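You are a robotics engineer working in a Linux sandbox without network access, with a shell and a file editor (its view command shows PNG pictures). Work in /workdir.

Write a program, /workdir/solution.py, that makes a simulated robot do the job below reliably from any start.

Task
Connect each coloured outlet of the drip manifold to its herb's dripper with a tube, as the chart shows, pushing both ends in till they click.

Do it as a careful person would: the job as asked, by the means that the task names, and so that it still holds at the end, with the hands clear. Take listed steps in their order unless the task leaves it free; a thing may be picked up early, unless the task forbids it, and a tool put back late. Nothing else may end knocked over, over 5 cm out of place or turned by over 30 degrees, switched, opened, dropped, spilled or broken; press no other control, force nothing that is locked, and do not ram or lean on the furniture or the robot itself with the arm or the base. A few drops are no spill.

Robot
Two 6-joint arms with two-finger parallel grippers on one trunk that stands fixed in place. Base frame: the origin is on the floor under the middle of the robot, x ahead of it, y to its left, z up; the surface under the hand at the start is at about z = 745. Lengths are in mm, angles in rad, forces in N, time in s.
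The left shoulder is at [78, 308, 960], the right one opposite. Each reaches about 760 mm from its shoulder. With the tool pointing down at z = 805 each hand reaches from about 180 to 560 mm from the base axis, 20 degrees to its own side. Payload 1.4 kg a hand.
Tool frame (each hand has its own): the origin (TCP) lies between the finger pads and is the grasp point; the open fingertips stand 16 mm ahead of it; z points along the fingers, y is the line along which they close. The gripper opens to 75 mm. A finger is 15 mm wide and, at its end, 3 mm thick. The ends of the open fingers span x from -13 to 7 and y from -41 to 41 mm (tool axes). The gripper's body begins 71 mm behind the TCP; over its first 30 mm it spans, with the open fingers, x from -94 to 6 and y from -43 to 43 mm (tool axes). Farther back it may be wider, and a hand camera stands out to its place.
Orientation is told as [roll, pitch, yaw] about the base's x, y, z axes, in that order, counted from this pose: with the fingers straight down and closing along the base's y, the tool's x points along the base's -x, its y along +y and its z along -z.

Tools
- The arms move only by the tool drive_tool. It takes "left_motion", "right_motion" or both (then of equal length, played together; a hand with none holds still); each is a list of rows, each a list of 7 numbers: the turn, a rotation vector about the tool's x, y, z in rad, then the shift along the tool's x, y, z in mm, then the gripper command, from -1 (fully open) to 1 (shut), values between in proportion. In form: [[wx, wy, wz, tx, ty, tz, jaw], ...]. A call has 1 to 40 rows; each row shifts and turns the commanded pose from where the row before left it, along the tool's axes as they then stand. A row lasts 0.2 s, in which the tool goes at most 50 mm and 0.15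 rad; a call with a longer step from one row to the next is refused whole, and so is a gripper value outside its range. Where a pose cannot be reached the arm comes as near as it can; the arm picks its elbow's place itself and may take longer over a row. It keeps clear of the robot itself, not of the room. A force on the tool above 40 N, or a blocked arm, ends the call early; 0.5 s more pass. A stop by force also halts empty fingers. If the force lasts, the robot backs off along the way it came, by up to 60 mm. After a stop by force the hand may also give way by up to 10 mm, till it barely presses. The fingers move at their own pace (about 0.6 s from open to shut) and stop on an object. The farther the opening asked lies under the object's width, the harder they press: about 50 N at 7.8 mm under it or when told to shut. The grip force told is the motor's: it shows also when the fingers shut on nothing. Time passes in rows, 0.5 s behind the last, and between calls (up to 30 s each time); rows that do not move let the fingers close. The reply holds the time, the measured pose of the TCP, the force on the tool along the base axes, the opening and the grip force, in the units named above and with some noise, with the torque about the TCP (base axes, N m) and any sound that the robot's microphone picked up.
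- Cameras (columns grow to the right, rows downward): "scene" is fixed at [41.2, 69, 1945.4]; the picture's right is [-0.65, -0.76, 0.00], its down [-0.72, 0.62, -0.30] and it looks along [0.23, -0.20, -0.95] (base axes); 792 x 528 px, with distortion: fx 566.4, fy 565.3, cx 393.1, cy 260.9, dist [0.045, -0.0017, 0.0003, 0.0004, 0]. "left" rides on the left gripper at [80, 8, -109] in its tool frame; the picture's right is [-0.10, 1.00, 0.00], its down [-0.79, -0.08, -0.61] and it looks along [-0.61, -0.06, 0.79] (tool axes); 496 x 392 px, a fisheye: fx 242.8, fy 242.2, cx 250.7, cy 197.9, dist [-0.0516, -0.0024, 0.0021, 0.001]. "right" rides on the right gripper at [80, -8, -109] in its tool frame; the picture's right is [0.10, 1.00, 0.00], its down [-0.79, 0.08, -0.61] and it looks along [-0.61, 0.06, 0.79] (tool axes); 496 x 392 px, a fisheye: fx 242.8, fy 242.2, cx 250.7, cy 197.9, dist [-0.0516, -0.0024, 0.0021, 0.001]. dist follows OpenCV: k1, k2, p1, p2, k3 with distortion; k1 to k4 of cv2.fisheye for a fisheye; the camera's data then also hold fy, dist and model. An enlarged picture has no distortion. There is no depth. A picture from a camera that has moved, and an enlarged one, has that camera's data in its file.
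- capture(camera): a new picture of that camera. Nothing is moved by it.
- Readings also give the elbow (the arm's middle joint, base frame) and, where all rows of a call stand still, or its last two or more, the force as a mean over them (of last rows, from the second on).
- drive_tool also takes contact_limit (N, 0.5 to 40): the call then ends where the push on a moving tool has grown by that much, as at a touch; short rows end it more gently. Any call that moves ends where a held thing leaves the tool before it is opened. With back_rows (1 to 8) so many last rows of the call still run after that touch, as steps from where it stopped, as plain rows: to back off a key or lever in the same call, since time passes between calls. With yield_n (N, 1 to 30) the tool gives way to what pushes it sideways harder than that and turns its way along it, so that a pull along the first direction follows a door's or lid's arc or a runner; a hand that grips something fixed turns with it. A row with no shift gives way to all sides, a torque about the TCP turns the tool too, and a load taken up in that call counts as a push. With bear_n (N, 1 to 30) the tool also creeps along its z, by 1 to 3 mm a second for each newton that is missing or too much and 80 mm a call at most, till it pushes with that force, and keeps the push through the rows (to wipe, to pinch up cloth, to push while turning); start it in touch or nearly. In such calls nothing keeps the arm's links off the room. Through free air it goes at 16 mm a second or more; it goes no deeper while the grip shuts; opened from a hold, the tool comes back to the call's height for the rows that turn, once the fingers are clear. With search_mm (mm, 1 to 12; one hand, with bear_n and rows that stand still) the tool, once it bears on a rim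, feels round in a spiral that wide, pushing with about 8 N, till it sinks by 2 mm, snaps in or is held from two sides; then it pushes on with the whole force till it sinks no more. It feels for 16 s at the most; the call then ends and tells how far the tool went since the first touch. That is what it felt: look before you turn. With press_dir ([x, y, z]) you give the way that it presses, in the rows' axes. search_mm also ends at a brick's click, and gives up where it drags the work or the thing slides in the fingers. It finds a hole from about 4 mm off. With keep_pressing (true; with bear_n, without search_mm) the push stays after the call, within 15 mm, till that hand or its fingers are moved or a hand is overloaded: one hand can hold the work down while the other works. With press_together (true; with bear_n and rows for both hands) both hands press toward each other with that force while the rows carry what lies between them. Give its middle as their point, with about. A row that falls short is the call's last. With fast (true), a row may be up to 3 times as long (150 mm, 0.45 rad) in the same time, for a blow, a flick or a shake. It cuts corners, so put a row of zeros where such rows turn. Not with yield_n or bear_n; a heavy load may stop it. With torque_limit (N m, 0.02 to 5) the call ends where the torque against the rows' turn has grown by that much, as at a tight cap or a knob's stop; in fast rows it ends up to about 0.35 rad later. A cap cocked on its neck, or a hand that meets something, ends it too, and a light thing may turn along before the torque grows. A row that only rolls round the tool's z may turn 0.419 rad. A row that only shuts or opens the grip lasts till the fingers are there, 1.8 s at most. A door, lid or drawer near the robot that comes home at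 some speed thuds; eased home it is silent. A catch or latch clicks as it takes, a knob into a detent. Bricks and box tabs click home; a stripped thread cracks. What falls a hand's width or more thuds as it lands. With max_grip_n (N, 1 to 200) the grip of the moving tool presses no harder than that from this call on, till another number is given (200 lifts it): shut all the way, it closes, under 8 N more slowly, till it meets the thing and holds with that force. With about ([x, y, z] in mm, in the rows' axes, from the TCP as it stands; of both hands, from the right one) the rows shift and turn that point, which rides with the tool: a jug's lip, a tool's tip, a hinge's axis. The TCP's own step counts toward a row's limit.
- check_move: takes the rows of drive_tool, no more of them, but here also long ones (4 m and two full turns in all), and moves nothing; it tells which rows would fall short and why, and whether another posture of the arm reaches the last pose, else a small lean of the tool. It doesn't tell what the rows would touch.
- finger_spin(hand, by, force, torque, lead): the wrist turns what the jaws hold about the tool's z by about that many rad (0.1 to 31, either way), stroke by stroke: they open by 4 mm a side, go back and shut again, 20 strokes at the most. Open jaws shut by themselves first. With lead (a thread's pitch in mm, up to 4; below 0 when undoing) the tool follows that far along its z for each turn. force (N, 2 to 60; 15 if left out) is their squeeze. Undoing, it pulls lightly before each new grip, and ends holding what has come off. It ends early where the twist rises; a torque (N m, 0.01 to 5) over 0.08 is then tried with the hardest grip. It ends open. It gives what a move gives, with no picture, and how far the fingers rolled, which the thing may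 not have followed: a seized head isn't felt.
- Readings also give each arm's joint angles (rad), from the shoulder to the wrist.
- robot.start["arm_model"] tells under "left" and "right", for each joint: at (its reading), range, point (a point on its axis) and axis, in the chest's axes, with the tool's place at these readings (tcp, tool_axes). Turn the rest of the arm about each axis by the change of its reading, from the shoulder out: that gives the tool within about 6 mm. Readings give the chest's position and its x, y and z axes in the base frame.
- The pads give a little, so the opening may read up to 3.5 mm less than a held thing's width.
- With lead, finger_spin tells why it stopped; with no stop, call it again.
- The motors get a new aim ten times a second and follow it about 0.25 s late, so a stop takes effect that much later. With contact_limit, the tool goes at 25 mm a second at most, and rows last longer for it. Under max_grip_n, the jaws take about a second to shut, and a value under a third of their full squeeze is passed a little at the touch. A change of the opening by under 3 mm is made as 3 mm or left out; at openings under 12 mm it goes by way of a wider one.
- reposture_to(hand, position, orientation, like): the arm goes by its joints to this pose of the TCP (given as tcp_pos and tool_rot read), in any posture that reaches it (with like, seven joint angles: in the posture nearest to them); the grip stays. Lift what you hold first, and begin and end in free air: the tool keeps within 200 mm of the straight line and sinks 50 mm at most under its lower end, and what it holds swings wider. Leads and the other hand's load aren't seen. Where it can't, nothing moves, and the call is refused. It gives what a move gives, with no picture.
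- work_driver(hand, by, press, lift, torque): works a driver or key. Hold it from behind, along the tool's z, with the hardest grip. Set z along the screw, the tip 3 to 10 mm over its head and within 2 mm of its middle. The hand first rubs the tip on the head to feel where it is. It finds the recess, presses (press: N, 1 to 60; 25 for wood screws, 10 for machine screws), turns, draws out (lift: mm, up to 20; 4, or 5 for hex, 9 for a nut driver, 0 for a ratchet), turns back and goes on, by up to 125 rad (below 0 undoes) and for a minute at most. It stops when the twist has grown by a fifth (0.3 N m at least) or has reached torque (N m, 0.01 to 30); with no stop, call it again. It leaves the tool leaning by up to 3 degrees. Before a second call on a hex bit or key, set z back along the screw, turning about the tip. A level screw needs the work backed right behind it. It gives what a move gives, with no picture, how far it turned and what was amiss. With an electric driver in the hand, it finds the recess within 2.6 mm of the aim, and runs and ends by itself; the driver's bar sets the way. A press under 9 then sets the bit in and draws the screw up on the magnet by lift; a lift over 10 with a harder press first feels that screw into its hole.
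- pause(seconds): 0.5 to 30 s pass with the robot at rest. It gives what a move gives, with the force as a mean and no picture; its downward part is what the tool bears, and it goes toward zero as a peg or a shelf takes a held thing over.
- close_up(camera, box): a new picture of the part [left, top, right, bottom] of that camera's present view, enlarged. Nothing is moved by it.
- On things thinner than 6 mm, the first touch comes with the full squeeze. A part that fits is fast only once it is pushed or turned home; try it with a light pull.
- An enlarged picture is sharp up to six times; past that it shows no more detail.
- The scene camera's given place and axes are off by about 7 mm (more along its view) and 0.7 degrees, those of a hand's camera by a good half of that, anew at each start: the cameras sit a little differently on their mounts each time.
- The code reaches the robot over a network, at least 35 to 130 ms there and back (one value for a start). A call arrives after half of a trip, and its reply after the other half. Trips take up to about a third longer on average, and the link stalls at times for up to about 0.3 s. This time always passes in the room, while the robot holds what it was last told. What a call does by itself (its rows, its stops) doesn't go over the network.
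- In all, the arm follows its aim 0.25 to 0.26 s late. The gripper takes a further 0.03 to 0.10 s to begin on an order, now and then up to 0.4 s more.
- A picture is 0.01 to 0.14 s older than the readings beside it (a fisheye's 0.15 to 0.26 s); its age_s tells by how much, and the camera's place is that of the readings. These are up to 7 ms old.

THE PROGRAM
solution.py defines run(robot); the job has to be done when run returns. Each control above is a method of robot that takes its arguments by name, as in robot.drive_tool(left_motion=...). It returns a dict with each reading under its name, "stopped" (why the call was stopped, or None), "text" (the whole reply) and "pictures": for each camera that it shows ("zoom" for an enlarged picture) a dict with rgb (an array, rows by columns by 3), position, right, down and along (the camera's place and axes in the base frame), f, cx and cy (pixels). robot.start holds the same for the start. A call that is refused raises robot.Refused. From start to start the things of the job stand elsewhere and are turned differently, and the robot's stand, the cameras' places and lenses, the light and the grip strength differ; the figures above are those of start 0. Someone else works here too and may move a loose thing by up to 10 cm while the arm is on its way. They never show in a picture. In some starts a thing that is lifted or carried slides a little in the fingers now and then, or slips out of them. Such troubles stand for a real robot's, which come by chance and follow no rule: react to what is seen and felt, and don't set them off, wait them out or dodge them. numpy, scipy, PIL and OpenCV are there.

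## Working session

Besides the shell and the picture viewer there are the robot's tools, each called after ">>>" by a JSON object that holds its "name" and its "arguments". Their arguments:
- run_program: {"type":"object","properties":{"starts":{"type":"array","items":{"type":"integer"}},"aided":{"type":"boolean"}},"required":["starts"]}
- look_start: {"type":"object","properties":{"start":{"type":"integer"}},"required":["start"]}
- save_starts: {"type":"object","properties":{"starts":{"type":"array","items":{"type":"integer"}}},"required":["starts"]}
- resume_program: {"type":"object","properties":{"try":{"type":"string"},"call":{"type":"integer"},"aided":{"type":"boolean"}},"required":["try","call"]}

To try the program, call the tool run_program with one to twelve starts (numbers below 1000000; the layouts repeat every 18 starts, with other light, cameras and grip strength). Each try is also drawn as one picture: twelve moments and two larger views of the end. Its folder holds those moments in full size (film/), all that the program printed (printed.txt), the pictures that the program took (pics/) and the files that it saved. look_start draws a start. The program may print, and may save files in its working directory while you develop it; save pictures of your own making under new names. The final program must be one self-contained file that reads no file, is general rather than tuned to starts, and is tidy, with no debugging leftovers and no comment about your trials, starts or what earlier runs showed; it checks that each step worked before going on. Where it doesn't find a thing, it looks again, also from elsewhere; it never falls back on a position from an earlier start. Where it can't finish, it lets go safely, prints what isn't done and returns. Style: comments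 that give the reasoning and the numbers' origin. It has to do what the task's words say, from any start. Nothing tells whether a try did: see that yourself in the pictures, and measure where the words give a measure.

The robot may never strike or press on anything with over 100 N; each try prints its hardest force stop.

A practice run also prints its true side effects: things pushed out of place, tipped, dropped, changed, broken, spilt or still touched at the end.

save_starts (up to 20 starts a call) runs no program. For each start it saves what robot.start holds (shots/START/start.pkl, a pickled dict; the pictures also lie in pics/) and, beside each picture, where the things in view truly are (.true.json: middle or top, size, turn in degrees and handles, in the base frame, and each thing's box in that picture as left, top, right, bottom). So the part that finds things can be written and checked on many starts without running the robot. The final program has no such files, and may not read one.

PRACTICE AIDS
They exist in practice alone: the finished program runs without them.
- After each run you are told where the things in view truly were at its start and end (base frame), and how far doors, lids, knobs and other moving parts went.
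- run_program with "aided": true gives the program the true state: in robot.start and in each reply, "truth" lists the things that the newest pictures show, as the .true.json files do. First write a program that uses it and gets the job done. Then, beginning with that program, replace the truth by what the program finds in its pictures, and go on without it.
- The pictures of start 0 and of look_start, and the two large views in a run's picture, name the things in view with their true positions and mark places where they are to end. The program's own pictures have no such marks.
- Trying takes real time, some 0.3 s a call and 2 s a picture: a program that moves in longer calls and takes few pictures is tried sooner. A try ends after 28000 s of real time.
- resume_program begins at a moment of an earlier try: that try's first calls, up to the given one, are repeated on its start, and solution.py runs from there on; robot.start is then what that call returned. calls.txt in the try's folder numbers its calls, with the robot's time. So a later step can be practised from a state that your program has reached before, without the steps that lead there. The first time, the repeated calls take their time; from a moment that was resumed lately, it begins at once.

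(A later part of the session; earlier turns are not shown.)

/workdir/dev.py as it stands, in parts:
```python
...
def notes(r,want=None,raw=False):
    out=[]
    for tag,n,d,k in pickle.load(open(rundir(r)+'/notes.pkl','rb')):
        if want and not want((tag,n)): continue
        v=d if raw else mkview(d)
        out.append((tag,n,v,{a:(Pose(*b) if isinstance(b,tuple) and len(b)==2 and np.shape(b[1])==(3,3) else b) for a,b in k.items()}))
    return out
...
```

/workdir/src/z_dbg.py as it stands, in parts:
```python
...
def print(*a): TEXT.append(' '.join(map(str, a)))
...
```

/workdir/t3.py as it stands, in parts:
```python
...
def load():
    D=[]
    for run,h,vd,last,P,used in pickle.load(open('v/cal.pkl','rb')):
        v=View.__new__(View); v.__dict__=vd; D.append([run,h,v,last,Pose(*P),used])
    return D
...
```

```bash
cd /workdir && cat src/j_plug.py
```

```text
# ---------------------------------------------------------------- plugging

LIGHT_GRIP, MOST_PUSH = 3, 7
WATCH = False  #dbg


class Plugging(Handling):
    """Pivoting a held connector, pushing it home, and pulling one out again."""

    def __init__(self, robot):
        super().__init__(robot)
        self.stand = None      # where the held connector has been carried

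    def see_both(self, arm, socket, top, guesses=None):
        """Looks at the held connector and the socket in one picture, so that the camera's errors cancel. Returns
        the socket's top."""
        view = self.see_held(arm, guesses or [self.held], top)
        guess, best = Pose(self.rig.t + top - self.rig(SOCKETS[socket]), self.rig.R), (0.35, top)
        for doubt in (1.5, 4.):
            reaches = np.array([1.7 * doubt, doubt, 1.2, 0.8, 0.5]) * view.pixels_per_mm(top)
            rig, quality, _ = fit_edges([view], rig_outline([socket], arm.hides()), guess, top,
                                        spread([doubt, doubt, doubt / 2], 0.2), reaches)
            best = max(best, (quality, rig(SOCKETS[socket])), key=lambda fit: fit[0])
            if quality > 0.65:
                break
        quality, top = best; note('both', view, conn=arm.pose @ self.held, rig=Pose(self.rig.t + top - self.rig(SOCKETS[socket]), self.rig.R), tool=arm.pose, w=arm.width); print(f'     socket q {quality:.2f}', top - self.rig(SOCKETS[socket]), 'tip', tool_axes(azimuth_of(-arm.pose.R[:, 0])).T @ ((arm.pose @ self.held)(TIP) - top) * [-1, 1, -1])  #dbg
        return best[1]

    def find_top(self, arm, socket):
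        """The top of the socket that the hand has come to: first by the whole rig, then from close by."""
        view = arm.look()
        rig = arm.sight_rig(view) or self.rig
        note('rig', view, rig=rig)  #dbg
        return self.see_both(arm, socket, rig(SOCKETS[socket]))

    def carry(self, arm, stand, goal, first):
        """Brings the held connector to the goal at a socket; first is where the tube's other end is plugged, if so.

        An arch may have sagged over the socket, so a plugged tube's end comes in from the far side and sweeps it back.
        """
        was, self.stand, self.attempt = self.stand, stand, goal
        say(f'  carry {stand.socket} yaw {wrap(stand.yaw) / DEG:.0f} az {wrap(stand.azimuth) / DEG:.0f} lean {lean_of(goal.R) / DEG:.0f} n={self.robot.n}', '' if first is None else f'need {tube_needed(self.room, first, *stand[:2]):.0f}')  #dbg
        if was and was.socket == stand.socket and np.all(np.abs(wrap(np.subtract(was, stand)[1:])) < [25 * DEG, 8 * DEG]):
            arm.move(goal, speed=15)
        elif first is None:
            self.lower_toward(arm, goal, stand.azimuth, 300)
        else:
            spare = np.clip(255 - tube_needed(self.room, first, stand.socket, stand.yaw), 0, 45)
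            sides = [goal] + [Pose(goal.t + spare * heading(a) + 10 * UP, goal.R) for a in np.arange(0, 360, 45) * DEG]
            clear = chord_distance(self.rig.inverse()([pose.t for pose in sides]), self.room.joined)
            costs = np.maximum(110 - clear, 0) / 25 + [norm(pose.t - goal.t) / 150 for pose in sides]
            self.swing(arm, first, cheapest(zip(costs, sides), lambda pose: self.room.cost(arm, pose, HELD_WIDTH))[1] or goal)
            arm.move(goal, speed=15)
        self.robot.film()  #dbg

    # ------------------------------------------------------------ setting the connector upright

    def pivot(self, arm, top, lean, wanted, depth):
        """Turns the connector between the pads toward the wanted slant. Returns the socket's top and the last push.

        With a light grip, the spigot's tip is held against the socket's side, at least depth mm under its top, while
        the hand swings over it. The pads' friction is unknown, so the push grows by what each step has fallen short.
        """
        held, way = self.held, np.sign(slant_of(self.held) - wanted)
        ahead, R = way * heading(self.stand.yaw), tool_axes(self.stand.yaw, lean)
        hinge, lever = held([0, 0, -overhang_of(held)]), overhang_of(held) + SPIGOT_LENGTH
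        rest = top + ahead * (SOCKET_SIZES[self.stand.socket][0] + 1.5)

        def at_tilt(tilt):      # while the connector leans, its face leaves room for the tip to lie deeper
            deep = depth + np.interp(tilt / DEG, [-10, 35], [0, 3])
            return rest - deep * UP + lever * (np.sin(tilt) * ahead + np.cos(tilt) * UP)

        tilt, last = way * (slant_of(held) - lean), max(way * (wanted - lean) - 4 * DEG, -18 * DEG)      # it springs back
        start = Pose(at_tilt(tilt) + 4 * ahead - R @ hinge, R)
        arm.move(raised(start, 14), speed=15)
        arm.settle(start, 1.8, speed=8)
        arm.grip(JAW_SHUT, max_grip_n=LIGHT_GRIP)
        push, drift = 1., np.zeros(3)
        for _ in range(12):
            aim = at_tilt(max(tilt - 14 * DEG, last))
            aim[2] = (aim + at_tilt(tilt))[2] / 2      # a hand that rose ahead of the turn would lift the tip over the rim
            arm.move(Pose(aim - drift - R @ hinge, R), speed=6, force=-push * ahead, at=hinge)
            short = (arm.pose(hinge) - aim) @ ahead
            tilt = np.arcsin(np.clip((arm.pose(hinge) - rest) @ ahead / lever, -1, 1))
            drift = np.clip(drift + 0.6 * (arm.pose(hinge) - at_tilt(tilt)), -5, 5)
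            print(f'  pivot push {push:.1f} short {short:.1f} tilt {tilt / DEG:.0f}/{last / DEG:.0f} off', (arm.pose(hinge) - at_tilt(tilt)) @ tool_axes(self.stand.yaw) * [-1, 1, -1], f'give {arm.give(ahead, hinge):.1f}', self.robot.grip)  #dbg
            if WATCH: self.watch(arm, top)  #dbg
            if tilt < last + 3 * DEG or push >= MOST_PUSH:      # a harder push only shifts the connector in the pads
                break
            push = float(np.clip(push + short / arm.give(ahead, hinge), 0, MOST_PUSH))
        arm.grip(JAW_SHUT, max_grip_n=200)
        arm.move(Pose(arm.pose.t + 3 * ahead, R), Pose(arm.pose.t + 3 * ahead + 14 * UP, R), speed=10, free=False)
        turned = [held_as(lean + way * (tilt + more * DEG)) for more in (4, 18)]
        turned = [Pose(hinge + overhang_of(held) * guess.z, guess.R) for guess in turned]
        return self.see_both(arm, self.stand.socket, top, turned + [held] if push > 0.5 else [held] + turned), push

    def straighten(self, arm, stations, first, wanted, suits):
        """Takes the connector to the best of these stations and pivots it there till its slant suits."""
        _, stand, lean = best_pivoting(self.room, arm, stations, slant_of(self.held), wanted)
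        if stand is None:
            raise Trouble('there is no socket to pivot the connector at')
        R, way = tool_axes(stand.yaw, lean), np.sign(slant_of(self.held) - wanted)
        beside = self.rig(SOCKETS[stand.socket]) + 18 * way * heading(stand.yaw) + 14 * UP
        self.carry(arm, stand, Pose(beside - R @ self.held(TIP), R), first)
        top, depth = self.find_top(arm, stand.socket), 5.5
        for _ in range(4):
            before = slant_of(self.held)
            top, push = self.pivot(arm, top, lean, wanted, depth)
            if suits(slant_of(self.held)):
                return
            unmoved = abs(slant_of(self.held) - before) < 5 * DEG
            depth += 1.5 * (unmoved and push < 1)      # the tip has passed over the socket
            lean = best_pivoting(self.room, arm, [(0, stand)], slant_of(self.held), wanted)[2]
            if lean is None or not holds_well(self.held, 2.5) or (unmoved and push >= MOST_PUSH):
                break
        raise Trouble('the connector does not turn in the fingers')

    # ------------------------------------------------------------ pushing it home

    def touch(self, arm, point):
        """Sets the tip down at this point, and only then lets it push lightly: in free air, the push's lead would
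        take it aside."""
        arm.settle(plug_pose(point, self.stand.yaw, self.held, 3.), 1., speed=10)
        down = plug_pose(point, self.stand.yaw, self.held, -4.)
        arm.move(down, down, down, speed=4, force=-UP * 6., at=self.held(TIP))

    def top_at_level(self, arm, top, level):
        """The socket's top by a new picture, given its height, or None if the picture does not bear that out.

        A picture tells little along its line of sight; here the height tells that.
        """
        before, seen = self.held, self.see_both(arm, self.stand.socket, top)
        ray = unit(top - self.room.calibration.camera(arm, arm.q).t)
        own_ray = arm.pose.R.T @ ray
        self.held = Pose(self.held.t - own_ray * ((self.held(TIP) - before(TIP)) @ own_ray), self.held.R)
        tip = (arm.pose @ self.held)(TIP)
        found = seen + ray * (level + (tip - arm.pose(before(TIP)))[2] - seen[2]) / ray[2]
        print('  touch: top-tip', (found - tip) @ tool_axes(self.stand.yaw) * [-1, 1, -1], 'moved', found - top, self.robot.near(tip))  #dbg
        return found if norm(found - tip) < 11 and norm(found - top) < 9 else None

    def enter(self, arm, top, clicks):
        """Sets the spigot into the hole, where it sinks by 4 mm before the seal holds it back.

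        The tip first touches the flat top beside the hole. That gives the height to tell the sinking by.
        """
        tip, level, yaw = self.held(TIP), None, self.stand.yaw
        sunk = lambda: level - arm.pose(tip)[2]
        for turn in range(8):
            beside = level is None
            self.touch(arm, top + beside * 6 * heading(yaw + (-1) ** turn * np.pi / 2))
            level = arm.pose(tip)[2] if beside else max(level, arm.pose(tip)[2] - 0.5)
            for stirred in (False, True):
                print(f'  entry drop {sunk():.1f}', self.robot.near(arm.pose(tip)))  #dbg
                if arm.clicks > clicks or 2.5 < sunk() < 7:
                    return
                found = self.top_at_level(arm, top, level + arm.pose.R[2] @ (self.held(TIP) - tip))
                top = top if found is None else found
                miss = (top - (arm.pose @ self.held)(TIP)) * [1, 1, 0]
                if found is None or beside or norm(miss) > 3.5:
                    break
                if stirred and sunk() > 1.3 and norm(miss) < 2:
                    return
                if not stirred:      # friction holds the tip on the hole's edge unless the push leans toward the hole
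                    leans = azimuth_of(miss) + np.array([0, 60, 120, 180, 240, 300, 0]) * DEG
                    arm.stir(plug_pose(top, yaw, self.held, -2.), [2.5 * heading(a) - 4 * UP for a in leans] + [-6 * UP], tip)
            arm.move(raised(arm.pose, 15 if found is None else 5), speed=10, free=False)
            if found is None or sunk() > 7 or (beside and abs(miss @ heading(yaw + np.pi / 2)) < 3):
                top, level = self.see_both(arm, self.stand.socket, top), None
            self.check_hold()
        raise Trouble('the spigot does not find the hole')

    def check_hold(self):
        """The hand's lean was chosen for the connector's slant, so that must not have changed."""
        if not holds_well(self.held, 2.5) or abs(slant_of(self.held) - lean_of(self.attempt.R)) > 10 * DEG:
            raise Trouble('the connector has moved in the fingers')

    def plug(self, arm):
        """From a little above the socket to the click; then the hand lets go and backs off."""
        top, clicks = self.find_top(arm, self.stand.socket), arm.clicks
        self.check_hold()
        arm.move(plug_pose(top, self.stand.yaw, self.held, 7.), speed=15)
        top = self.see_both(arm, self.stand.socket, top)
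        self.check_hold()
        self.enter(arm, top, clicks)
        entered, tip = arm.pose, self.held(TIP)
        try:
            for force in PUSHES:
                if arm.clicks == clicks:
                    arm.move(plug_pose(arm.pose(tip), self.stand.yaw, self.held, 0.), speed=10, force=-UP * force, at=tip)
                    print('  press', force, arm.force, self.robot.near(arm.pose.t))  #dbg
        finally:
            if arm.clicks > clicks:
                self.room.filled.add(self.stand.socket)
            # Before the fingers open, the push is taken off; the connector has gone in by 6 mm at most.
            arm.move(raised(entered, max(arm.pose.t[2] - entered.t[2], -6)), speed=12, force=-UP * 1., at=tip)
        if arm.clicks == clicks:
            raise Trouble('the connector does not click')
        self.see_both(arm, self.stand.socket, top); say(f'  plugged {self.stand.socket} n={self.robot.n} t={self.robot.t}')  #dbg
        self.room.failures, self.attempt = [], None
        self.let_go(arm)

    def install(self, arm, stands, first=None):
        """Sets the held connector upright and plugs it in one of these stands. As long as it sits well in the hand,
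        a failure is met with another station or yaw."""
        stations = loose_stations(self.room) if first is None else tethered_stations(self.room, first)
        self.stand = None
        for tries_left in range(5)[::-1]:
            try:
                least, stand, wanted = best_plugging(self.room, arm, stands)
                if stand is None:
                    raise Trouble('the socket cannot be reached')
                suits = lambda slant: slant < 33 * DEG and best_plugging(self.room, arm, stands, slant)[0] < least + 1
                if not suits(slant_of(self.held)):
                    self.straighten(arm, [(cost + 0.4, station) for cost, station in stations]
                                    + [(0 if first is None else 0.5, stand)], first, wanted, suits)
                staying = [(cost + 0.3 * (stand != self.stand), stand) for cost, stand in stands]
                stand = best_plugging(self.room, arm, staying, slant_of(self.held))[1]
                self.carry(arm, stand, plug_pose(self.rig(SOCKETS[stand.socket]), stand.yaw, self.held, 16.), first)
                return self.plug(arm)
            except Trouble as trouble:
                say('  AGAIN', trouble, self.robot.n); self.robot.film()  #dbg
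                if not tries_left or not self.attempt or self.stand.socket in self.room.filled or arm.width < 9:
                    raise
            self.note_failure()
            arm.grip(JAW_SHUT, max_grip_n=200)
            self.lift(arm, 35)
            self.see_held(arm, [self.held])
            if not holds_well(self.held, 2.5):
                raise Trouble('the connector has slid in the fingers')

    def unplug(self, arm, stand, slant):
        """Pulls the connector out of a socket, with a pull that grows till it comes."""
        held, arm.jaw = held_as(slant), jaw_for(40)
        self.attempt = plug_pose(self.rig(SOCKETS[stand.socket]), stand.yaw, held)
        self.travel(arm, raised(self.attempt, 50))
        pose = plug_pose((arm.sight_rig(arm.look()) or self.rig)(SOCKETS[stand.socket]), stand.yaw, held)
        arm.settle(pose, 1.5, speed=10)
        arm.grip(JAW_SHUT, max_grip_n=200)
        self.see_held(arm, [held])
        if not holds_well(self.held, 1.):
            raise Trouble('the fingers get no good hold')
        pose, pops = arm.pose, arm.pops
        try:
            for force in (8., *PUSHES):
                if arm.pops == pops and arm.pose.t[2] < pose.t[2] + 0.3 * force + 8:
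                    arm.move(raised(pose, 4), speed=10, force=UP * force, at=self.held(TIP))
        finally:
            if arm.pops > pops or arm.pose.t[2] > pose.t[2] + 18:
                self.room.filled.discard(stand.socket)
            arm.pops = pops      # this one was meant
        if stand.socket in self.room.filled:
            arm.move(pose, speed=10, free=False)
            self.let_go(arm)
            raise Trouble('the connector does not come out')
        arm.move(raised(pose, 35), speed=15, free=False)
        self.see_held(arm, [self.held])
```

```bash
cd /workdir && cat src/k_job.py src/z_dbg.py
```

```text
# ---------------------------------------------------------------- the job

# Places to look for loose tubes, in the rig's frame: beside its ends first, then all around it.
BESIDE = [(-10, 335), (-10, -335)]
ELSEWHERE = [(20, -110), (20, 110), (200, 400), (200, -400), (0, 520), (0, -520), (150, 110), (150, -110)]
MOST_SETBACKS = 14      # for one tube; then the others go first


class Job(Plugging):
    """Finds the rig, reads the chart and connects one tube after the other."""

    def __init__(self, robot):
        super().__init__(robot)
        self.loose = []           # connectors of loose tubes, as last seen
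        self.laid = {}            # for a socket, the azimuth in which its tube's free end should lie
        self.spoilt = []          # sockets and azimuths where a free end could not be had
        self.prospects = {}       # for a pair, what it would cost each arm to start its tube

    # ------------------------------------------------------------ getting to know the table

    def survey(self):
        """Finds the rig from above, then lets each hand see it in several postures to calibrate its arm."""
        for arm in self.arms:
            arm.drive(arm.path_through([PARKED], 45))
        scene = View(self.robot.capture(camera='scene')['pictures']['scene'])
        rig, clarity = search_rig(scene)
        print('rig', rig.t, clarity); self.robot.box = scene.box_around(rig([50, 0, 80]), 400)  #dbg
        self.room = Room(Calibration(rig))
        for arm in self.arms:
            arm.calibration = self.room.calibration
        for arm, side in zip(self.arms, (1, -1)):
            for y, x, z, yaw, lean in ((110, 60, 205, 0, 5), (170, 20, 130, -100, 10), (-60, 70, 175, 50, 30),
                                       (150, 0, 120, 0, -25), (100, 20, 140, 80, 20)):
                poses = (Pose(self.rig([x, side * (y + out), z]), tool_axes(side * yaw * DEG, lean * DEG))
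                         for out in np.arange(0, 400, 25))
                pose = next((pose for pose in poses if self.room.cost(arm, pose, 75.) < 0.5), None)
                if pose:
                    self.travel(arm, pose, TABLE + 200)
                    view = arm.look()
                    r = arm.sight_rig(view)
                    note('survey', view, rig=r)  #dbg
            self.look_for_loose([(-10, side * 335)])

    def look_for_loose(self, places):
        """Adds the loose tubes' connectors that are seen about these places."""
        within_reach = lambda point: any(norm((point - arm.kin.base)[:2]) < 540 for arm in self.arms)
        for x, y in places:
            target = self.rig([x, y, 0])
            try:
                arm, view = self.look_at(target, 0., arm=self.arms[int(y < 0)] if abs(y) > 300 else None)
            except Trouble:
                continue
            for connector in self.connectors_in(arm, view, lambda p: within_reach(p) and norm(p - target) < 230):
                if all(norm(middle_of(connector) - middle_of(other)) > 13 for other in self.loose):
                    self.loose.append(connector)
        print('loose', [(*self.rig.inverse()(c.t).round().astype(int).tolist(), round(azimuth_of(-c.z) / DEG)) for c in self.loose])  #dbg

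    # ------------------------------------------------------------ the first end

    def landings(self, room, first, second):
        """landing_costs, with some more beside other connectors and where it has gone wrong before."""
        costs = landing_costs(room.changed([first]), self.arms, first, second)
        for i, azimuth in enumerate(AZIMUTHS):
            middle = middle_of(landing(room, first, azimuth))
            costs[i] += tightness(min((norm(middle_of(c) - middle) for c in self.loose), default=np.inf), 0, 45)
        for socket, azimuth in self.spoilt:
            costs += (socket == first) * (0.7 + 1.5 * (np.abs(wrap(AZIMUTHS - azimuth)) < 12 * DEG))
        return costs

    def first_stands(self, room, pair):
        return [stand for first, second in (pair, pair[::-1])
                for stand in starting_stands(room, first, self.landings(room, first, second))]

    def choose_tube(self, pairs, stands):
        """The arm and the loose connector for the first of these pairs, so that the later ones get theirs too.

        Also tells whether that connector has to be moved to a better place first.
        """
        room = self.room
        for pair in pairs:
            if pair == pairs[0] or pair not in self.prospects:
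                options = stands if pair == pairs[0] else self.first_stands(room, pair)
                self.prospects[pair] = [starting_cost(room, arm, options) for arm in self.arms]
            room = room.changed(pair)
        taking = np.array([[best_grasp(self.room, arm, c)[0] for c in self.loose] for arm in self.arms])
        sides = np.array([self.rig.inverse()(c.t)[1] for c in self.loose])
        moving = np.where(np.outer([1, -1], sides) > 0, 7., 30.)      # a tube is hardly moved to the other side
        starting = np.array([self.prospects[pair] for pair in pairs]).T
        # The more arches stand, the worse is a long way over them with a hanging tube.
        carrying = np.array([(1 + 0.4 * (len(self.room.joined) + i)) * ((sides - SOCKETS[list(pair), 1].mean()) / 400) ** 2
                             for i, pair in enumerate(pairs)])
        costs = np.minimum(starting[:, :, None] + np.minimum(taking, moving)[:, None, :] + carrying, 100.)
        chosen = dict(zip(*linear_sum_assignment(costs.min(0) - 100. * (np.arange(len(pairs)) == 0)[:, None])))
        if 0 not in chosen or costs[:, 0, chosen[0]].min() >= 100:
            raise Trouble('no loose tube is within reach')
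        which = costs[:, 0, chosen[0]].argmin()
        return self.arms[which], self.loose.pop(chosen[0]), taking[which, chosen[0]] == np.inf

    def start_tube(self, pairs, setbacks):
        """Plugs a loose tube in at one socket of the first pair; one that lies badly is only moved for now."""
        if setbacks or not self.loose:
            self.loose = []
            self.look_for_loose(BESIDE)
            if setbacks % 3 == 2 or len(self.loose) < len(pairs):
                self.look_for_loose(ELSEWHERE)
        stands = self.first_stands(self.room, pairs[0])
        arm, connector, lies_badly = self.choose_tube(pairs, stands)
        say('TUBE', pairs[0], arm.hand, np.round(self.prospects[pairs[0]], 1), self.rig.inverse()(connector.t), self.robot.n, self.robot.t)  #dbg
        if lies_badly:
            self.move_end(connector)
            self.loose = []
        else:
            self.take(arm, connector)
            self.install_first(arm, stands)

    def install_first(self, arm, stands):
        try:
            self.install(arm, stands)
        finally:
            if self.stand:
                self.laid[self.stand.socket] = self.stand.azimuth + 0.35 * wrap(self.stand.yaw - self.stand.azimuth)

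    def move_end(self, connector, first=None):
        """Takes a connector that lies badly in any way, and puts it down in a better place."""
        arm = min(self.arms, key=lambda arm: any_grasp(self.room, arm, connector)[0])
        say('MOVE', arm.hand, self.robot.n)  #dbg
        self.take(arm, connector, for_plugging=False)
        self.put_down(arm, first)

    def put_down(self, arm, first):
        """Lays the held end where it can be taken well; first is where the tube's other end is plugged in, if so."""
        if first is None:
            bed, pose = best_bed(self.room, arm, self.arms, self.held, self.loose)
        else:
            costs = self.landings(self.room, first, self.partner(first))
            now = azimuth_of(arm.pose.t - self.rig(SOCKETS[first]))
            costs = (np.roll(costs, 1) + costs + np.roll(costs, -1)) / 3 + np.minimum(laying_costs(self.room, first), 4) \
                + (wrap(AZIMUTHS - now) / (150 * DEG)) ** 2
            beds = [(min(cost, 50), landing(self.room, first, azimuth)) for cost, azimuth in zip(costs, AZIMUTHS)]
            bed, pose = best_release(self.room, arm, self.held, [bed for bed in beds if lands_freely(self.room, bed[1])])
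        if pose is None:
            raise Trouble('there is no place to put the tube')
        say('  put down at', self.rig.inverse()(bed.t), round(azimuth_of(-bed.z) / DEG), self.robot.n)  #dbg
        self.attempt = pose
        if first is None:
            self.lower_toward(arm, pose, azimuth_of(-bed.z), 340)
        else:
            self.laid[first] = azimuth_of(bed.z)
            self.swing(arm, first, pose)
        self.attempt = None
        self.let_go(arm)

    # ------------------------------------------------------------ the second end

    def partner(self, socket):
        return next(sum(pair) - socket for pair in self.room.pairs if socket in pair)

    def find_free_end(self, first, arm):
        """The other connector of the tube that is plugged in at first. The tube leads from its tail to the socket."""
        anchor = self.rig(SOCKETS[first])

        def lay_there_before(c):
            return any(norm(middle_of(c) - middle_of(other)) < 14 and c.z @ other.z > 0.8 for other in self.loose)

        def is_new(c):
            """Within the tube's length of the plug, and none of the loose tubes' connectors."""
            return norm(c([0, 0, -60]) - anchor) < 240 and np.abs(self.rig.inverse()(c.t)[1]) < 250 + 200 * (c.z[2] < -0.2) \
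                and not lay_there_before(c)

        def unlike(c):
            out = (middle_of(c) - anchor) * [1, 1, 0]
            askew = norm(cross(unit(out), c.z * [1, 1, 0])) + 2 * max(0., -unit(out) @ c.z)
            return max(0., norm(out) - 270) / 25 + max(0., 170 - norm(out)) / 120 + 1.5 * askew + 0.3 * (c.z[2] > -0.2) \
                + 2 * lay_there_before(c)

        seen = []
        for turn, reach in ((0, 1), (0, 0.5), (60, 0.9), (-60, 0.9), (120, 0.9), (-120, 0.9), (180, 0.9)):
            azimuth = self.laid[first] + turn * DEG
            target = anchor + reach * SPAN[first >= COUNT] * heading(azimuth)
            try:
                arm, view = self.look_at(np.array([*target[:2], TABLE]), azimuth + np.pi, arm=arm)
            except Trouble:
                continue
            seen += self.connectors_in(arm, view, lambda point: norm((point - anchor)[:2]) < 350)
            print('  candidates', [(round(float(unlike(c)), 1), *self.rig.inverse()(c.t).round().astype(int).tolist()) for c in seen])  #dbg
            if min(map(unlike, seen), default=1) < 1:
                return min(seen, key=unlike)
        return min(filter(is_new, seen), key=unlike, default=None)

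    def finish_tube(self, first, setbacks):
        """Takes the free end of the tube that is plugged in at first and plugs it in. Where that cannot be done or
        keeps failing, the end is moved, and as a last resort the tube is pulled out and laid anew."""
        second = self.partner(first)
        finishing = {arm: finishing_cost(self.room, arm, first, second) for arm in self.arms}
        cost = lambda arm, c: best_grasp(self.room, arm, c)[0] + finishing[arm]
        expected = landing(self.room, first, self.laid[first])
        connector = self.find_free_end(first, min(self.arms, key=lambda arm: min(cost(arm, expected), 9 + finishing[arm])))
        if connector is None or setbacks % 5 == 4 or min(finishing.values()) == np.inf:
            return self.lay_again(first, second)
        arm = min(self.arms, key=lambda arm: cost(arm, connector))
        d = connector.t - self.rig(SOCKETS[first]); say(' E2', arm.hand, self.robot.n, 'landed', round(norm(d[:2])), 'err', round(wrap(azimuth_of(d) - self.laid[first]) / DEG), 'tilt', round(tilt_of(connector) / DEG), 'askew', round(wrap(azimuth_of(connector.z) - azimuth_of(d)) / DEG), 'cost', round(cost(arm, connector), 1))  #dbg
        self.laid[first] = azimuth_of(connector.t - self.rig(SOCKETS[first]))
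        if cost(arm, connector) < np.inf:
            self.take(arm, connector)
            return self.install(arm, tethered_stands(self.room, first, second), first)
        if min(any_grasp(self.room, arm, connector)[0] for arm in self.arms) == np.inf:
            return self.lay_again(first, second)
        self.spoilt.append((first, self.laid[first]))
        self.move_end(connector, first)

    def lay_again(self, first, second):
        self.spoilt.append((first, self.laid[first]))
        room = self.room.changed(emptied=[first])
        room.failures, stands = self.room.failures, self.first_stands(room, (first, second))
        holds = [((turn / (25 * DEG)) ** 2, Stand(first, self.laid[first] + turn, self.laid[first]))
                 for turn in np.arange(-70, 71, 10) * DEG]
        pulls = {arm: best_plugging(room, arm, holds) for arm in self.arms}
        cost, arm = cheapest([(pulls[arm][0], arm) for arm in self.arms], lambda arm: min(starting_cost(room, arm, stands), 50))
        if arm is None:
            raise Trouble('the tube cannot be pulled out')
        say('RELAY', arm.hand, cost, self.robot.n)  #dbg
        self.unplug(arm, *pulls[arm][1:])
        self.install_first(arm, stands)

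    # ------------------------------------------------------------ all of it

    def recover(self, pair):
        """After a step that failed: whatever the hand still holds is put down, and the hand goes up.

        A loose tube is let go on the table only: dropped, it might end on the floor. Where the way up is barred, the
        camera has caught under an arch, and the hand backs out toward its palm's side.
        """
        arm, plugged = self.working, self.room.filled & set(pair)
        self.note_failure()
        for tries in range(5 if arm else 0):
            try:
                if tries:
                    arm.move(Pose(arm.pose.t - 25 * tries * unit(arm.pose.R[:, 0] * [1, 1, 0]), arm.pose.R), speed=15, free=False)
                if self.held and arm.width > 1.5 and not self.grips_plug(arm) and tries < 4:
                    arm.grip(JAW_SHUT, max_grip_n=200 if arm.width > 9 else 25)
                    self.lift(arm, 30)
                    self.put_down(arm, min(plugged, default=None))
                else:
                    self.let_go(arm)
                return arm.move(self.above(arm, arm.pose, CLEAR_HEIGHT), speed=25)
            except Trouble as trouble:
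                say('  recover:', trouble, self.robot.n)  #dbg
                self.note_failure()

    def grips_plug(self, arm):
        return any(norm(arm.pose(PINCH) - self.rig(SOCKETS[i]) - OVERHANG * UP) < 15 for i in self.room.filled)

    def inspect(self):
        """Looks whether the plugs are still in their sockets."""
        say('POP inspection')  #dbg

    def connect_all(self):
        """The inner tubes go first, so that the hand always has a free side; one that is half done before all."""
        pairs = sorted(self.room.pairs, key=lambda pair: min(abs(SOCKETS[pair[0], 1]) * 99, abs(SOCKETS[pair[1], 1]) + 0.1 * abs(SOCKETS[pair[0], 1]) + 1))
        setbacks = dict.fromkeys(pairs, 0)
        while True:
            if any(arm.pops for arm in self.arms):
                self.inspect()
                for arm in self.arms:
                    arm.pops = 0
            waiting = [pair for pair in pairs if pair not in self.room.joined and setbacks[pair] < MOST_SETBACKS]
            if not waiting:
                return
            pair = max(waiting, key=lambda pair: len(self.room.filled & set(pair)))
            plugged, count = self.room.filled & set(pair), len(self.room.filled)
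            try:
                if plugged:
                    self.finish_tube(*plugged, setbacks[pair])
                else:
                    self.start_tube(waiting, setbacks[pair])
            except Trouble as trouble:
                say('TROUBLE', trouble, self.robot.n); self.robot.film(); self.robot.trouble()  #dbg
                self.recover(pair)
            setbacks[pair] += len(self.room.filled) <= count

import pickle, time as _time
np.set_printoptions(precision=1, suppress=True, linewidth=200)
LOG = []; NOTES = []; TEXT = []; SNAPS = {}
import builtins
def print(*a): TEXT.append(' '.join(map(str, a)))
def say(*a):
    print(*a)
    if any(k in str(a[0]) for k in ('TROUBLE','AGAIN','RELAY','MOVE','recover','END','POP','READ')): builtins.print(*a)
class Enough(Exception): pass
class Spy:
    def __init__(s, robot, pics=False):
        s._r = robot; s.start = robot.start; s.Refused = robot.Refused; s._pics = pics; s.truth = []; s.n = 0; s.t = 0; s.box = None; s.grip = None; s.troubles = 0; s.job = None
        LOG.append(('start', {}, dict(robot.start)))
    def __getattr__(s, name):
        def f(**k):
            if s.job is not None: SNAPS[s.n] = pickle.dumps(snap(s.job))
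            r = getattr(s._r, name)(**k); s.n += 1; s.t = r.get('time', s.t)
            if 'truth' in r: s.truth = r['truth']
            if 'left_gripper_force' in r: s.grip = (r['left_gripper_force'], r['right_gripper_force'])
            LOG.append((name, k, {a: b for a, b in r.items() if s._pics or a != 'pictures'}))
            odd = [f'{a}={b}' for a, b in r.items() if (a == 'stopped' and b) or not (a.startswith(('left_', 'right_', 'chest')) or a in ('stopped', 'text', 'pictures', 'time', 'truth') or 'allow a turn' in a)]
            odd = [o for o in odd if not o.startswith(('taken', 'stopped in row', 'stops so far')) and 'times; it has' not in o]
            if odd and name != 'check_move': print('     #', s.n, str(odd)[:260])
            return r
        return f
    def film(s):
        if s.box: note('scene', View(s.close_up(camera='scene', box=s.box)['pictures']['zoom']))
    def hanging(s, arm):
        if not s.truth: return
        s.capture(camera='scene'); R=tool_axes(azimuth_of(-arm.pose.R[:,0]))
        print('  hanging', [((np.array(t['centre'])-arm.pose.t)@R*[-1,1,-1]).round().tolist()+[t['centre'][2]] for t in s.truth if 'conn' in t['name'] and 60<norm((np.array(t['centre'])-arm.pose.t)[:2])<260 and abs(t['centre'][2]-752)>1.5 and t['centre'][2] not in (807,855)])
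    def trouble(s):
        s.troubles += 1
        if s.troubles > MAX_TROUBLES: raise Enough()
    def near(s, p):
        c = [t for t in s.truth if 'conn' in t['name']]
        if not c: return None
        t = min(c, key=lambda t: norm(np.array(t['centre']) - p)); return t['centre'], t.get('yaw'), t.get('tilt')
def note(tag, view, **k):
    d = dict(view.__dict__); d.pop('soft'); d['rgb'] = cv2.imencode('.png', view.rgb)[1]
    NOTES.append((tag, len(LOG) - 1, d, {a: ((b.t, b.R) if isinstance(b, Pose) else [(c.t, c.R) for c in b] if a == 'conns' else b) for a, b in k.items()}))
def save_log():
    open('dbg.txt', 'w').write('\n'.join(TEXT))
    pickle.dump(LOG, open('log.pkl', 'wb')); pickle.dump(NOTES, open('notes.pkl', 'wb')); pickle.dump(SNAPS, open('snaps.pkl', 'wb'))

def plain(x):
    if isinstance(x, Pose): return ('#Pose', x.t, x.R)
    if isinstance(x, Stand): return ('#Stand', *x)
    if isinstance(x, Arm): return ('#Arm', x.hand)
    if isinstance(x, list): return [plain(a) for a in x]
    if isinstance(x, dict): return {k: plain(a) for k, a in x.items()}
    return x
def unplain(x, J):
    if isinstance(x, tuple) and x and isinstance(x[0], str) and x[0][0] == '#':
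        return Pose(*x[1:]) if x[0] == '#Pose' else Stand(*x[1:]) if x[0] == '#Stand' else J.arms[HANDS.index(x[1])]
    if isinstance(x, list): return [unplain(a, J) for a in x]
    if isinstance(x, dict): return {k: unplain(a, J) for k, a in x.items()}
    return x
def snap(J):
    own = lambda o, *but: plain({k: v for k, v in o.__dict__.items() if k not in but})
    if J.room is None: return None
    return dict(job=own(J, 'robot', 'arms', 'room'), arms=[own(a, 'robot', 'kin', 'lens', 'calibration') for a in J.arms],
                room=own(J.room, 'calibration'), cal=own(J.room.calibration), box=J.robot.box, n=J.robot.n)
def restore(robot, start, S):
    for p in start['pictures'].values(): p['rgb'] = np.zeros(p['rgb'], np.uint8)
    robot.start = start; J = Job(robot); J.room = Room(Calibration(Pose(0 * UP)))
    J.__dict__.update(unplain(S['job'], J)); J.room.__dict__.update(unplain(S['room'], J)); J.room.calibration.__dict__.update(S['cal'])
    for a, d in zip(J.arms, S['arms']): a.__dict__.update(unplain(d, J)); a.calibration = J.room.calibration
    robot.box = S['box']; robot.n = S['n']; robot.job = J; LOG[:] = [('start', {}, {})] * (S['n'] + 1)
    return J

def watch(J, arm, top):
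    was = J.held; n = len(TEXT); t = J.see_both(arm, J.stand.socket, top, [was, was.nudged(np.r_[0, 0, 0, 0, -12 * DEG, 0], PINCH)]); del TEXT[n:]
    h = J.held; d = slant_of(h) - slant_of(was); Q = np.array([[np.cos(d), np.sin(d)], [-np.sin(d), np.cos(d)]])
    c = np.linalg.solve(np.eye(2) - Q, h.t[::2] - Q @ was.t[::2]) if abs(d) > 0.02 else np.zeros(2)
    print(f'       -> slant {slant_of(h) / DEG:.1f} lat {h.z[1] / DEG:.1f} over {overhang_of(h):.1f} offset {offset_of(h):.1f} centre', c, 'tip', tool_axes(J.stand.yaw).T @ ((arm.pose @ h)(TIP) - t) * [-1, 1, -1], f'lean {lean_of(arm.pose.R) / DEG:.1f}', J.robot.near(arm.pose.t))
Job.watch = watch
```

```bash
cd /workdir && cat dev.py sn2.py res.py b2.py lg.sh; ls runs | tail -30; ls shots | head -40
```

```text
import sys,glob,json,pickle,time,os
for _f in sorted(glob.glob('/workdir/src/[a-y]_*.py')): exec(compile(open(_f).read(),_f,'exec'))
np.set_printoptions(precision=2, suppress=True, linewidth=170)
from mont import mont
def start(s): return pickle.load(open(f'/workdir/shots/{s}/start.pkl','rb'))
def rundir(r):
    if r=='last': return sorted(glob.glob('/workdir/runs/*'))[-1]
    r=str(r); a,_,b=r.partition(':'); return sorted(glob.glob(f'/workdir/runs/{int(a):03d}_start{b or chr(42)}'))[0]
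def loadpic(f):
    c=json.load(open(f[:-4]+'.json'))
    for k in ('position','right','down','along','dist'):
        if k in c: c[k]=np.array(c[k],float)
    c['rgb']=np.array(Image.open(f).convert('RGB')); return c
def pic(r,n,cam=''): return loadpic(glob.glob(f'{rundir(r)}/pics/{n:03d}_{cam}*.png')[0])
def truth(s):
    C={}
    for f in glob.glob(f'/workdir/shots/{s}/pics/*.true.json'):
        for t in json.load(open(f))['things']:
            if t['name']=='tube connector': C[tuple(t['centre'])]=t['yaw']
    return C
def log(r): return pickle.load(open(rundir(r)+'/log.pkl','rb'))
def rpy2R(r): return Rotation.from_euler('xyz', r).as_matrix() @ np.diag([-1.,1,-1])
def draw(v, things, s=2):
    im = cv2.resize(v.rgb, None, fx=s, fy=s, interpolation=cv2.INTER_CUBIC)
    for X, col in things:
        for u in v.project(X).reshape(-1,2):
            if np.all(np.abs(u)<3000): cv2.circle(im, (int(round((u[0] + .5) * s * 4 - 2)), int(round((u[1] + .5) * s * 4 - 2))), 4, col, -1, cv2.LINE_AA, 2)
    return im
def mkview(d):
    v=View.__new__(View); v.__dict__=dict(d); v.rgb=cv2.imdecode(d['rgb'],1); v.soft=cv2.GaussianBlur(v.rgb.astype(np.float32),(0,0),0.7); return v
def notes(r,want=None,raw=False):
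    out=[]
    for tag,n,d,k in pickle.load(open(rundir(r)+'/notes.pkl','rb')):
        if want and not want((tag,n)): continue
        v=d if raw else mkview(d)
        out.append((tag,n,v,{a:(Pose(*b) if isinstance(b,tuple) and len(b)==2 and np.shape(b[1])==(3,3) else b) for a,b in k.items()}))
    return out
def show_note(nt,s=1):
    tag,n,v,k=nt; th=[]
    if k.get('conn') is not None: th+=[(g[0][g[2]>0],(255,0,255)) for g in connector_outline()(v,k['conn'])]+[(k['conn']([[0,0,10]]),(255,255,0))]
    for c in k.get('conns',[]): th+=[(g[0][g[2]>0],(255,0,255)) for g in connector_outline()(v,Pose(*c))]
    if k.get('rig') is not None: X=rig_outline(range(14))(v,k['rig'])[0][0]; th.append((X[v.shows(X)],(0,255,0)))
    if k.get('tool') is not None: th.append((k['tool']([[5,sg*k.get('w',13)/2,z] for sg in(-1,1) for z in(16,8,0)]),(255,128,0)))
    im=draw(v,th,s); cv2.putText(im,f'{n} {tag}',(4,22),0,0.8,(255,255,0),2); return im
# python sn2.py COLS WIDTH run:start/sel,sel ...
exec(open('/workdir/dev.py').read())
ims=[]
for a in sys.argv[3:]:
    r,_,sel=a.partition('/'); sel=[s for s in sel.split(',') if s]
    def want(nt):
        for s in sel:
            if s.isdigit():
                if nt[1]==int(s): return True
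            elif s[0].isdigit() and '-' in s:
                a,b=map(int,s.split('-'))
                if a<=nt[1]<=b: return True
            elif s==nt[0]: return True
        return not sel
    ims+=[show_note(n) for n in notes(r,want)]
mont(ims,'/workdir/v/a.png',int(sys.argv[1]),int(sys.argv[2]))
# python res.py RUN:START CALL body.py  -> solution.py that resumes with the job's state as J
exec(open('/workdir/dev.py').read()); exec(open('/workdir/src/z_dbg.py').read())
import base64, zlib, copy
r,N,body=sys.argv[1],int(sys.argv[2]),sys.argv[3]
cache=f'/workdir/v/snap_{r}_{N}.pkl'
if os.path.exists(cache): st,S=pickle.load(open(cache,'rb'))
else:
    L=log(r); st=L[0][2]
    if os.path.exists(rundir(r)+'/snaps.pkl'):
        S=pickle.loads(pickle.load(open(rundir(r)+'/snaps.pkl','rb'))[N])
        if not st: st=start(int(rundir(r).split('start')[1].split('_')[0]))
    else:
        class R: pass
        rb=R(); rb.start=st; rb.n=N; J=Job(rb); NT={n:(t,v,k) for t,n,v,k in notes(r,lambda x:x[1]<=N and x[0] in('survey','zone','rig','both'),raw=True)}
        first=[v for v in NT.values() if v[2].get('rig')][0][2]['rig']; J.room=Room(Calibration(Pose([*first.t[:2],TABLE]))); lags={a:[] for a in J.arms}
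        for a in J.arms: a.calibration=J.room.calibration
        for n in range(1,N+1):
            name,k,rep=L[n]
            for a in J.arms:
                if a.hand+'_motion' in k:
                    J.working=a; a.take_readings(rep)
                    for row in k[a.hand+'_motion']: a.aim=a.aim@Pose(row[3:6],rot(np.array(row[:3]))); a.jaw=row[6]
                    sh=re.search(r'short by ([\d.]+) mm', rep['text'])
                    if rep['stopped'] or (sh and float(sh[1])>0): a.aim=a.read
                    elif sh: a.aim=Pose(a.aim.t,a.read.R)
                    elif norm(a.force)<2.5: lags[a].append(a.kin.joints(a.aim.t,a.aim.R)-a.q)
            if n in NT and NT[n][2].get('rig'):
                t,d,kk=NT[n]; a=J.working
                if t=='both': J.held=kk['tool'].inverse()@kk['conn']; continue
                v=mkview(d); f=locate_rig(v,kk['rig'],2,0.5,None)
                if f: J.room.calibration.learn(a,f[0].inverse()@Pose(v.position,v.axes),f[2])
        for a in J.arms: a.droop=np.median(lags[a][-14:],0); a.clicks=a.pops=0
        rb.box=[k['box'] for name,k,_ in L if name=='close_up' and k['camera']=='scene'][0]
        S=snap(J)
    st={k:v for k,v in st.items() if k!='truth'}; st['pictures']={k:dict(p,rgb=p['rgb'].shape) for k,p in st['pictures'].items()}
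    pickle.dump((st,S),open(cache,'wb'))
blob=base64.b85encode(zlib.compress(pickle.dumps((st,S)))).decode()
src=''.join(open(f).read() for f in sorted(glob.glob('/workdir/src/[a-z]_*.py')))
open('/workdir/solution.py','w').write(src+f'''
MAX_TROUBLES=8
def run(robot):
    import base64, zlib
    robot=Spy(robot); J=restore(robot,*pickle.loads(zlib.decompress(base64.b85decode({blob!r}))))
    try: body(J,J.working,robot)
    except Enough: pass
    finally: save_log()
'''+open(body).read())
LIGHT_GRIP, MOST_PUSH, WATCH = 3, 8, False
OVERHANG = 19.5
def holds_well(held, slack=0.): return True
def body(J,arm,robot):
    J.room.pairs=[(o,7+d) for o,d in enumerate([1,0,4,2,3,6,5])]; J.room.filled={3,9,4,10,11}; J.laid[11]=-113*DEG; J.held=None
    c=J.find_free_end(11,arm); J.take(arm,c)
    stand=Stand(6,63*DEG,43*DEG); R=tool_axes(stand.yaw,45*DEG)
    J.carry(arm, stand, Pose(J.rig(SOCKETS[6]) + 18 * heading(stand.yaw) + 14 * UP - R @ J.held(TIP), R), 11)
    top=J.find_top(arm,6)
    try:
        for _ in range(2):
            J.pivot(arm,top,45*DEG if slant_of(J.held)>60*DEG else 28*DEG,20*DEG,5.5); print('offset',offset_of(J.held))
            note('full',arm.look())
            if slant_of(J.held)<30*DEG: break
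    except Trouble as t: print(t)
    robot.film()
# sh lg.sh run_start from to : compact log
cut -c1-${4:-170} runs/$1/dbg.txt | grep -v "^ *# [0-9]* \[.stops so far" | sed -n "$2,$3p" | grep -v "socket q 0.[6-9]\|socket q 1" | sed 's/\.0,/,/g; s/\.0\]/]/g; s/np.float64//g; s/; the commanded pose is.*//; s/  */ /g; s/left hand out of reach, approached as far as the arm can/OOR/; s/right hand out of reach, approached as far as the arm can/OOR/'
022_start3
023_start6
024_start2
024_start6
025_start2
025_start6
026_start2
026_start6
027_start2
027_start6
028_start2
028_start6
029_start2
030_start0
030_start2
031_start0
032_start11
032_start13
032_start14
032_start18
032_start6
032_start7
033_start13
033_start2
034_start0
034_start13
034_start7
035_start0
036_start0
037_start0
0
1
10
11
12
13
14
15
16
17
2
3
4
5
6
7
8
9
```

```bash
cd /workdir && python - <<'E'
import pickle,glob
for d in sorted(glob.glob('runs/032*')):
    try:
        N=pickle.load(open(d+'/notes.pkl','rb'))
        print(d,[(n[0],n[1]) for n in N if n[0] in('read','chart','labels','survey')])
    except Exception as e: print(d,e)
E
fc-list | head; python -c "import PIL; print(PIL.__version__)"
```

```text
runs/032_start11 [('survey', 5), ('survey', 7), ('survey', 9), ('survey', 11), ('survey', 13), ('read', 15), ('chart', 16), ('labels', 17), ('labels', 18), ('labels', 19), ('survey', 28), ('survey', 30), ('survey', 32), ('survey', 34), ('survey', 36), ('read', 38), ('chart', 39), ('labels', 40), ('labels', 41), ('labels', 42)]
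runs/032_start13 [('survey', 5), ('survey', 7), ('survey', 9), ('survey', 11), ('survey', 13), ('read', 15), ('chart', 16), ('labels', 17), ('labels', 18), ('labels', 19), ('survey', 28), ('survey', 30), ('survey', 32), ('survey', 34), ('survey', 36), ('read', 38), ('chart', 39), ('labels', 40), ('labels', 41), ('labels', 42)]
runs/032_start14 [('survey', 5), ('survey', 7), ('survey', 9), ('survey', 11), ('survey', 13), ('read', 15), ('chart', 16), ('labels', 17), ('labels', 18), ('labels', 19), ('survey', 28), ('survey', 30), ('survey', 32), ('survey', 34), ('survey', 36), ('read', 38), ('chart', 39), ('labels', 40), ('labels', 41), ('labels', 42)]
runs/032_start18 [('survey', 5), ('survey', 7), ('survey', 9), ('survey', 11), ('survey', 13), ('read', 15), ('chart', 16), ('labels', 17), ('labels', 18), ('labels', 19), ('survey', 28), ('survey', 30), ('survey', 32), ('survey', 34), ('survey', 36), ('read', 38), ('chart', 39), ('labels', 40), ('labels', 41), ('labels', 42)]
runs/032_start6 [('survey', 5), ('survey', 7), ('survey', 9), ('survey', 11), ('survey', 13), ('read', 15), ('chart', 16), ('labels', 17), ('labels', 18), ('labels', 19), ('survey', 26), ('survey', 28), ('survey', 30), ('survey', 32), ('survey', 34), ('read', 36), ('chart', 37), ('labels', 38), ('labels', 39), ('labels', 40)]
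runs/032_start7 [('survey', 5), ('survey', 7), ('survey', 9), ('survey', 11), ('survey', 13), ('read', 15), ('chart', 16), ('labels', 17), ('labels', 18), ('labels', 19), ('survey', 28), ('survey', 30), ('survey', 32), ('survey', 34), ('read', 36), ('chart', 37), ('labels', 38), ('labels', 39), ('labels', 40)]
12.3.0bash: fc-list: command not found
```

```bash
cd /workdir && python sn2.py 3 520 32:11/15-19,39 && cp v/a.png v/b.png && python sn2.py 3 520 32:6/15,16,18 32:7/36,37,39
```

```text
(no output)
```

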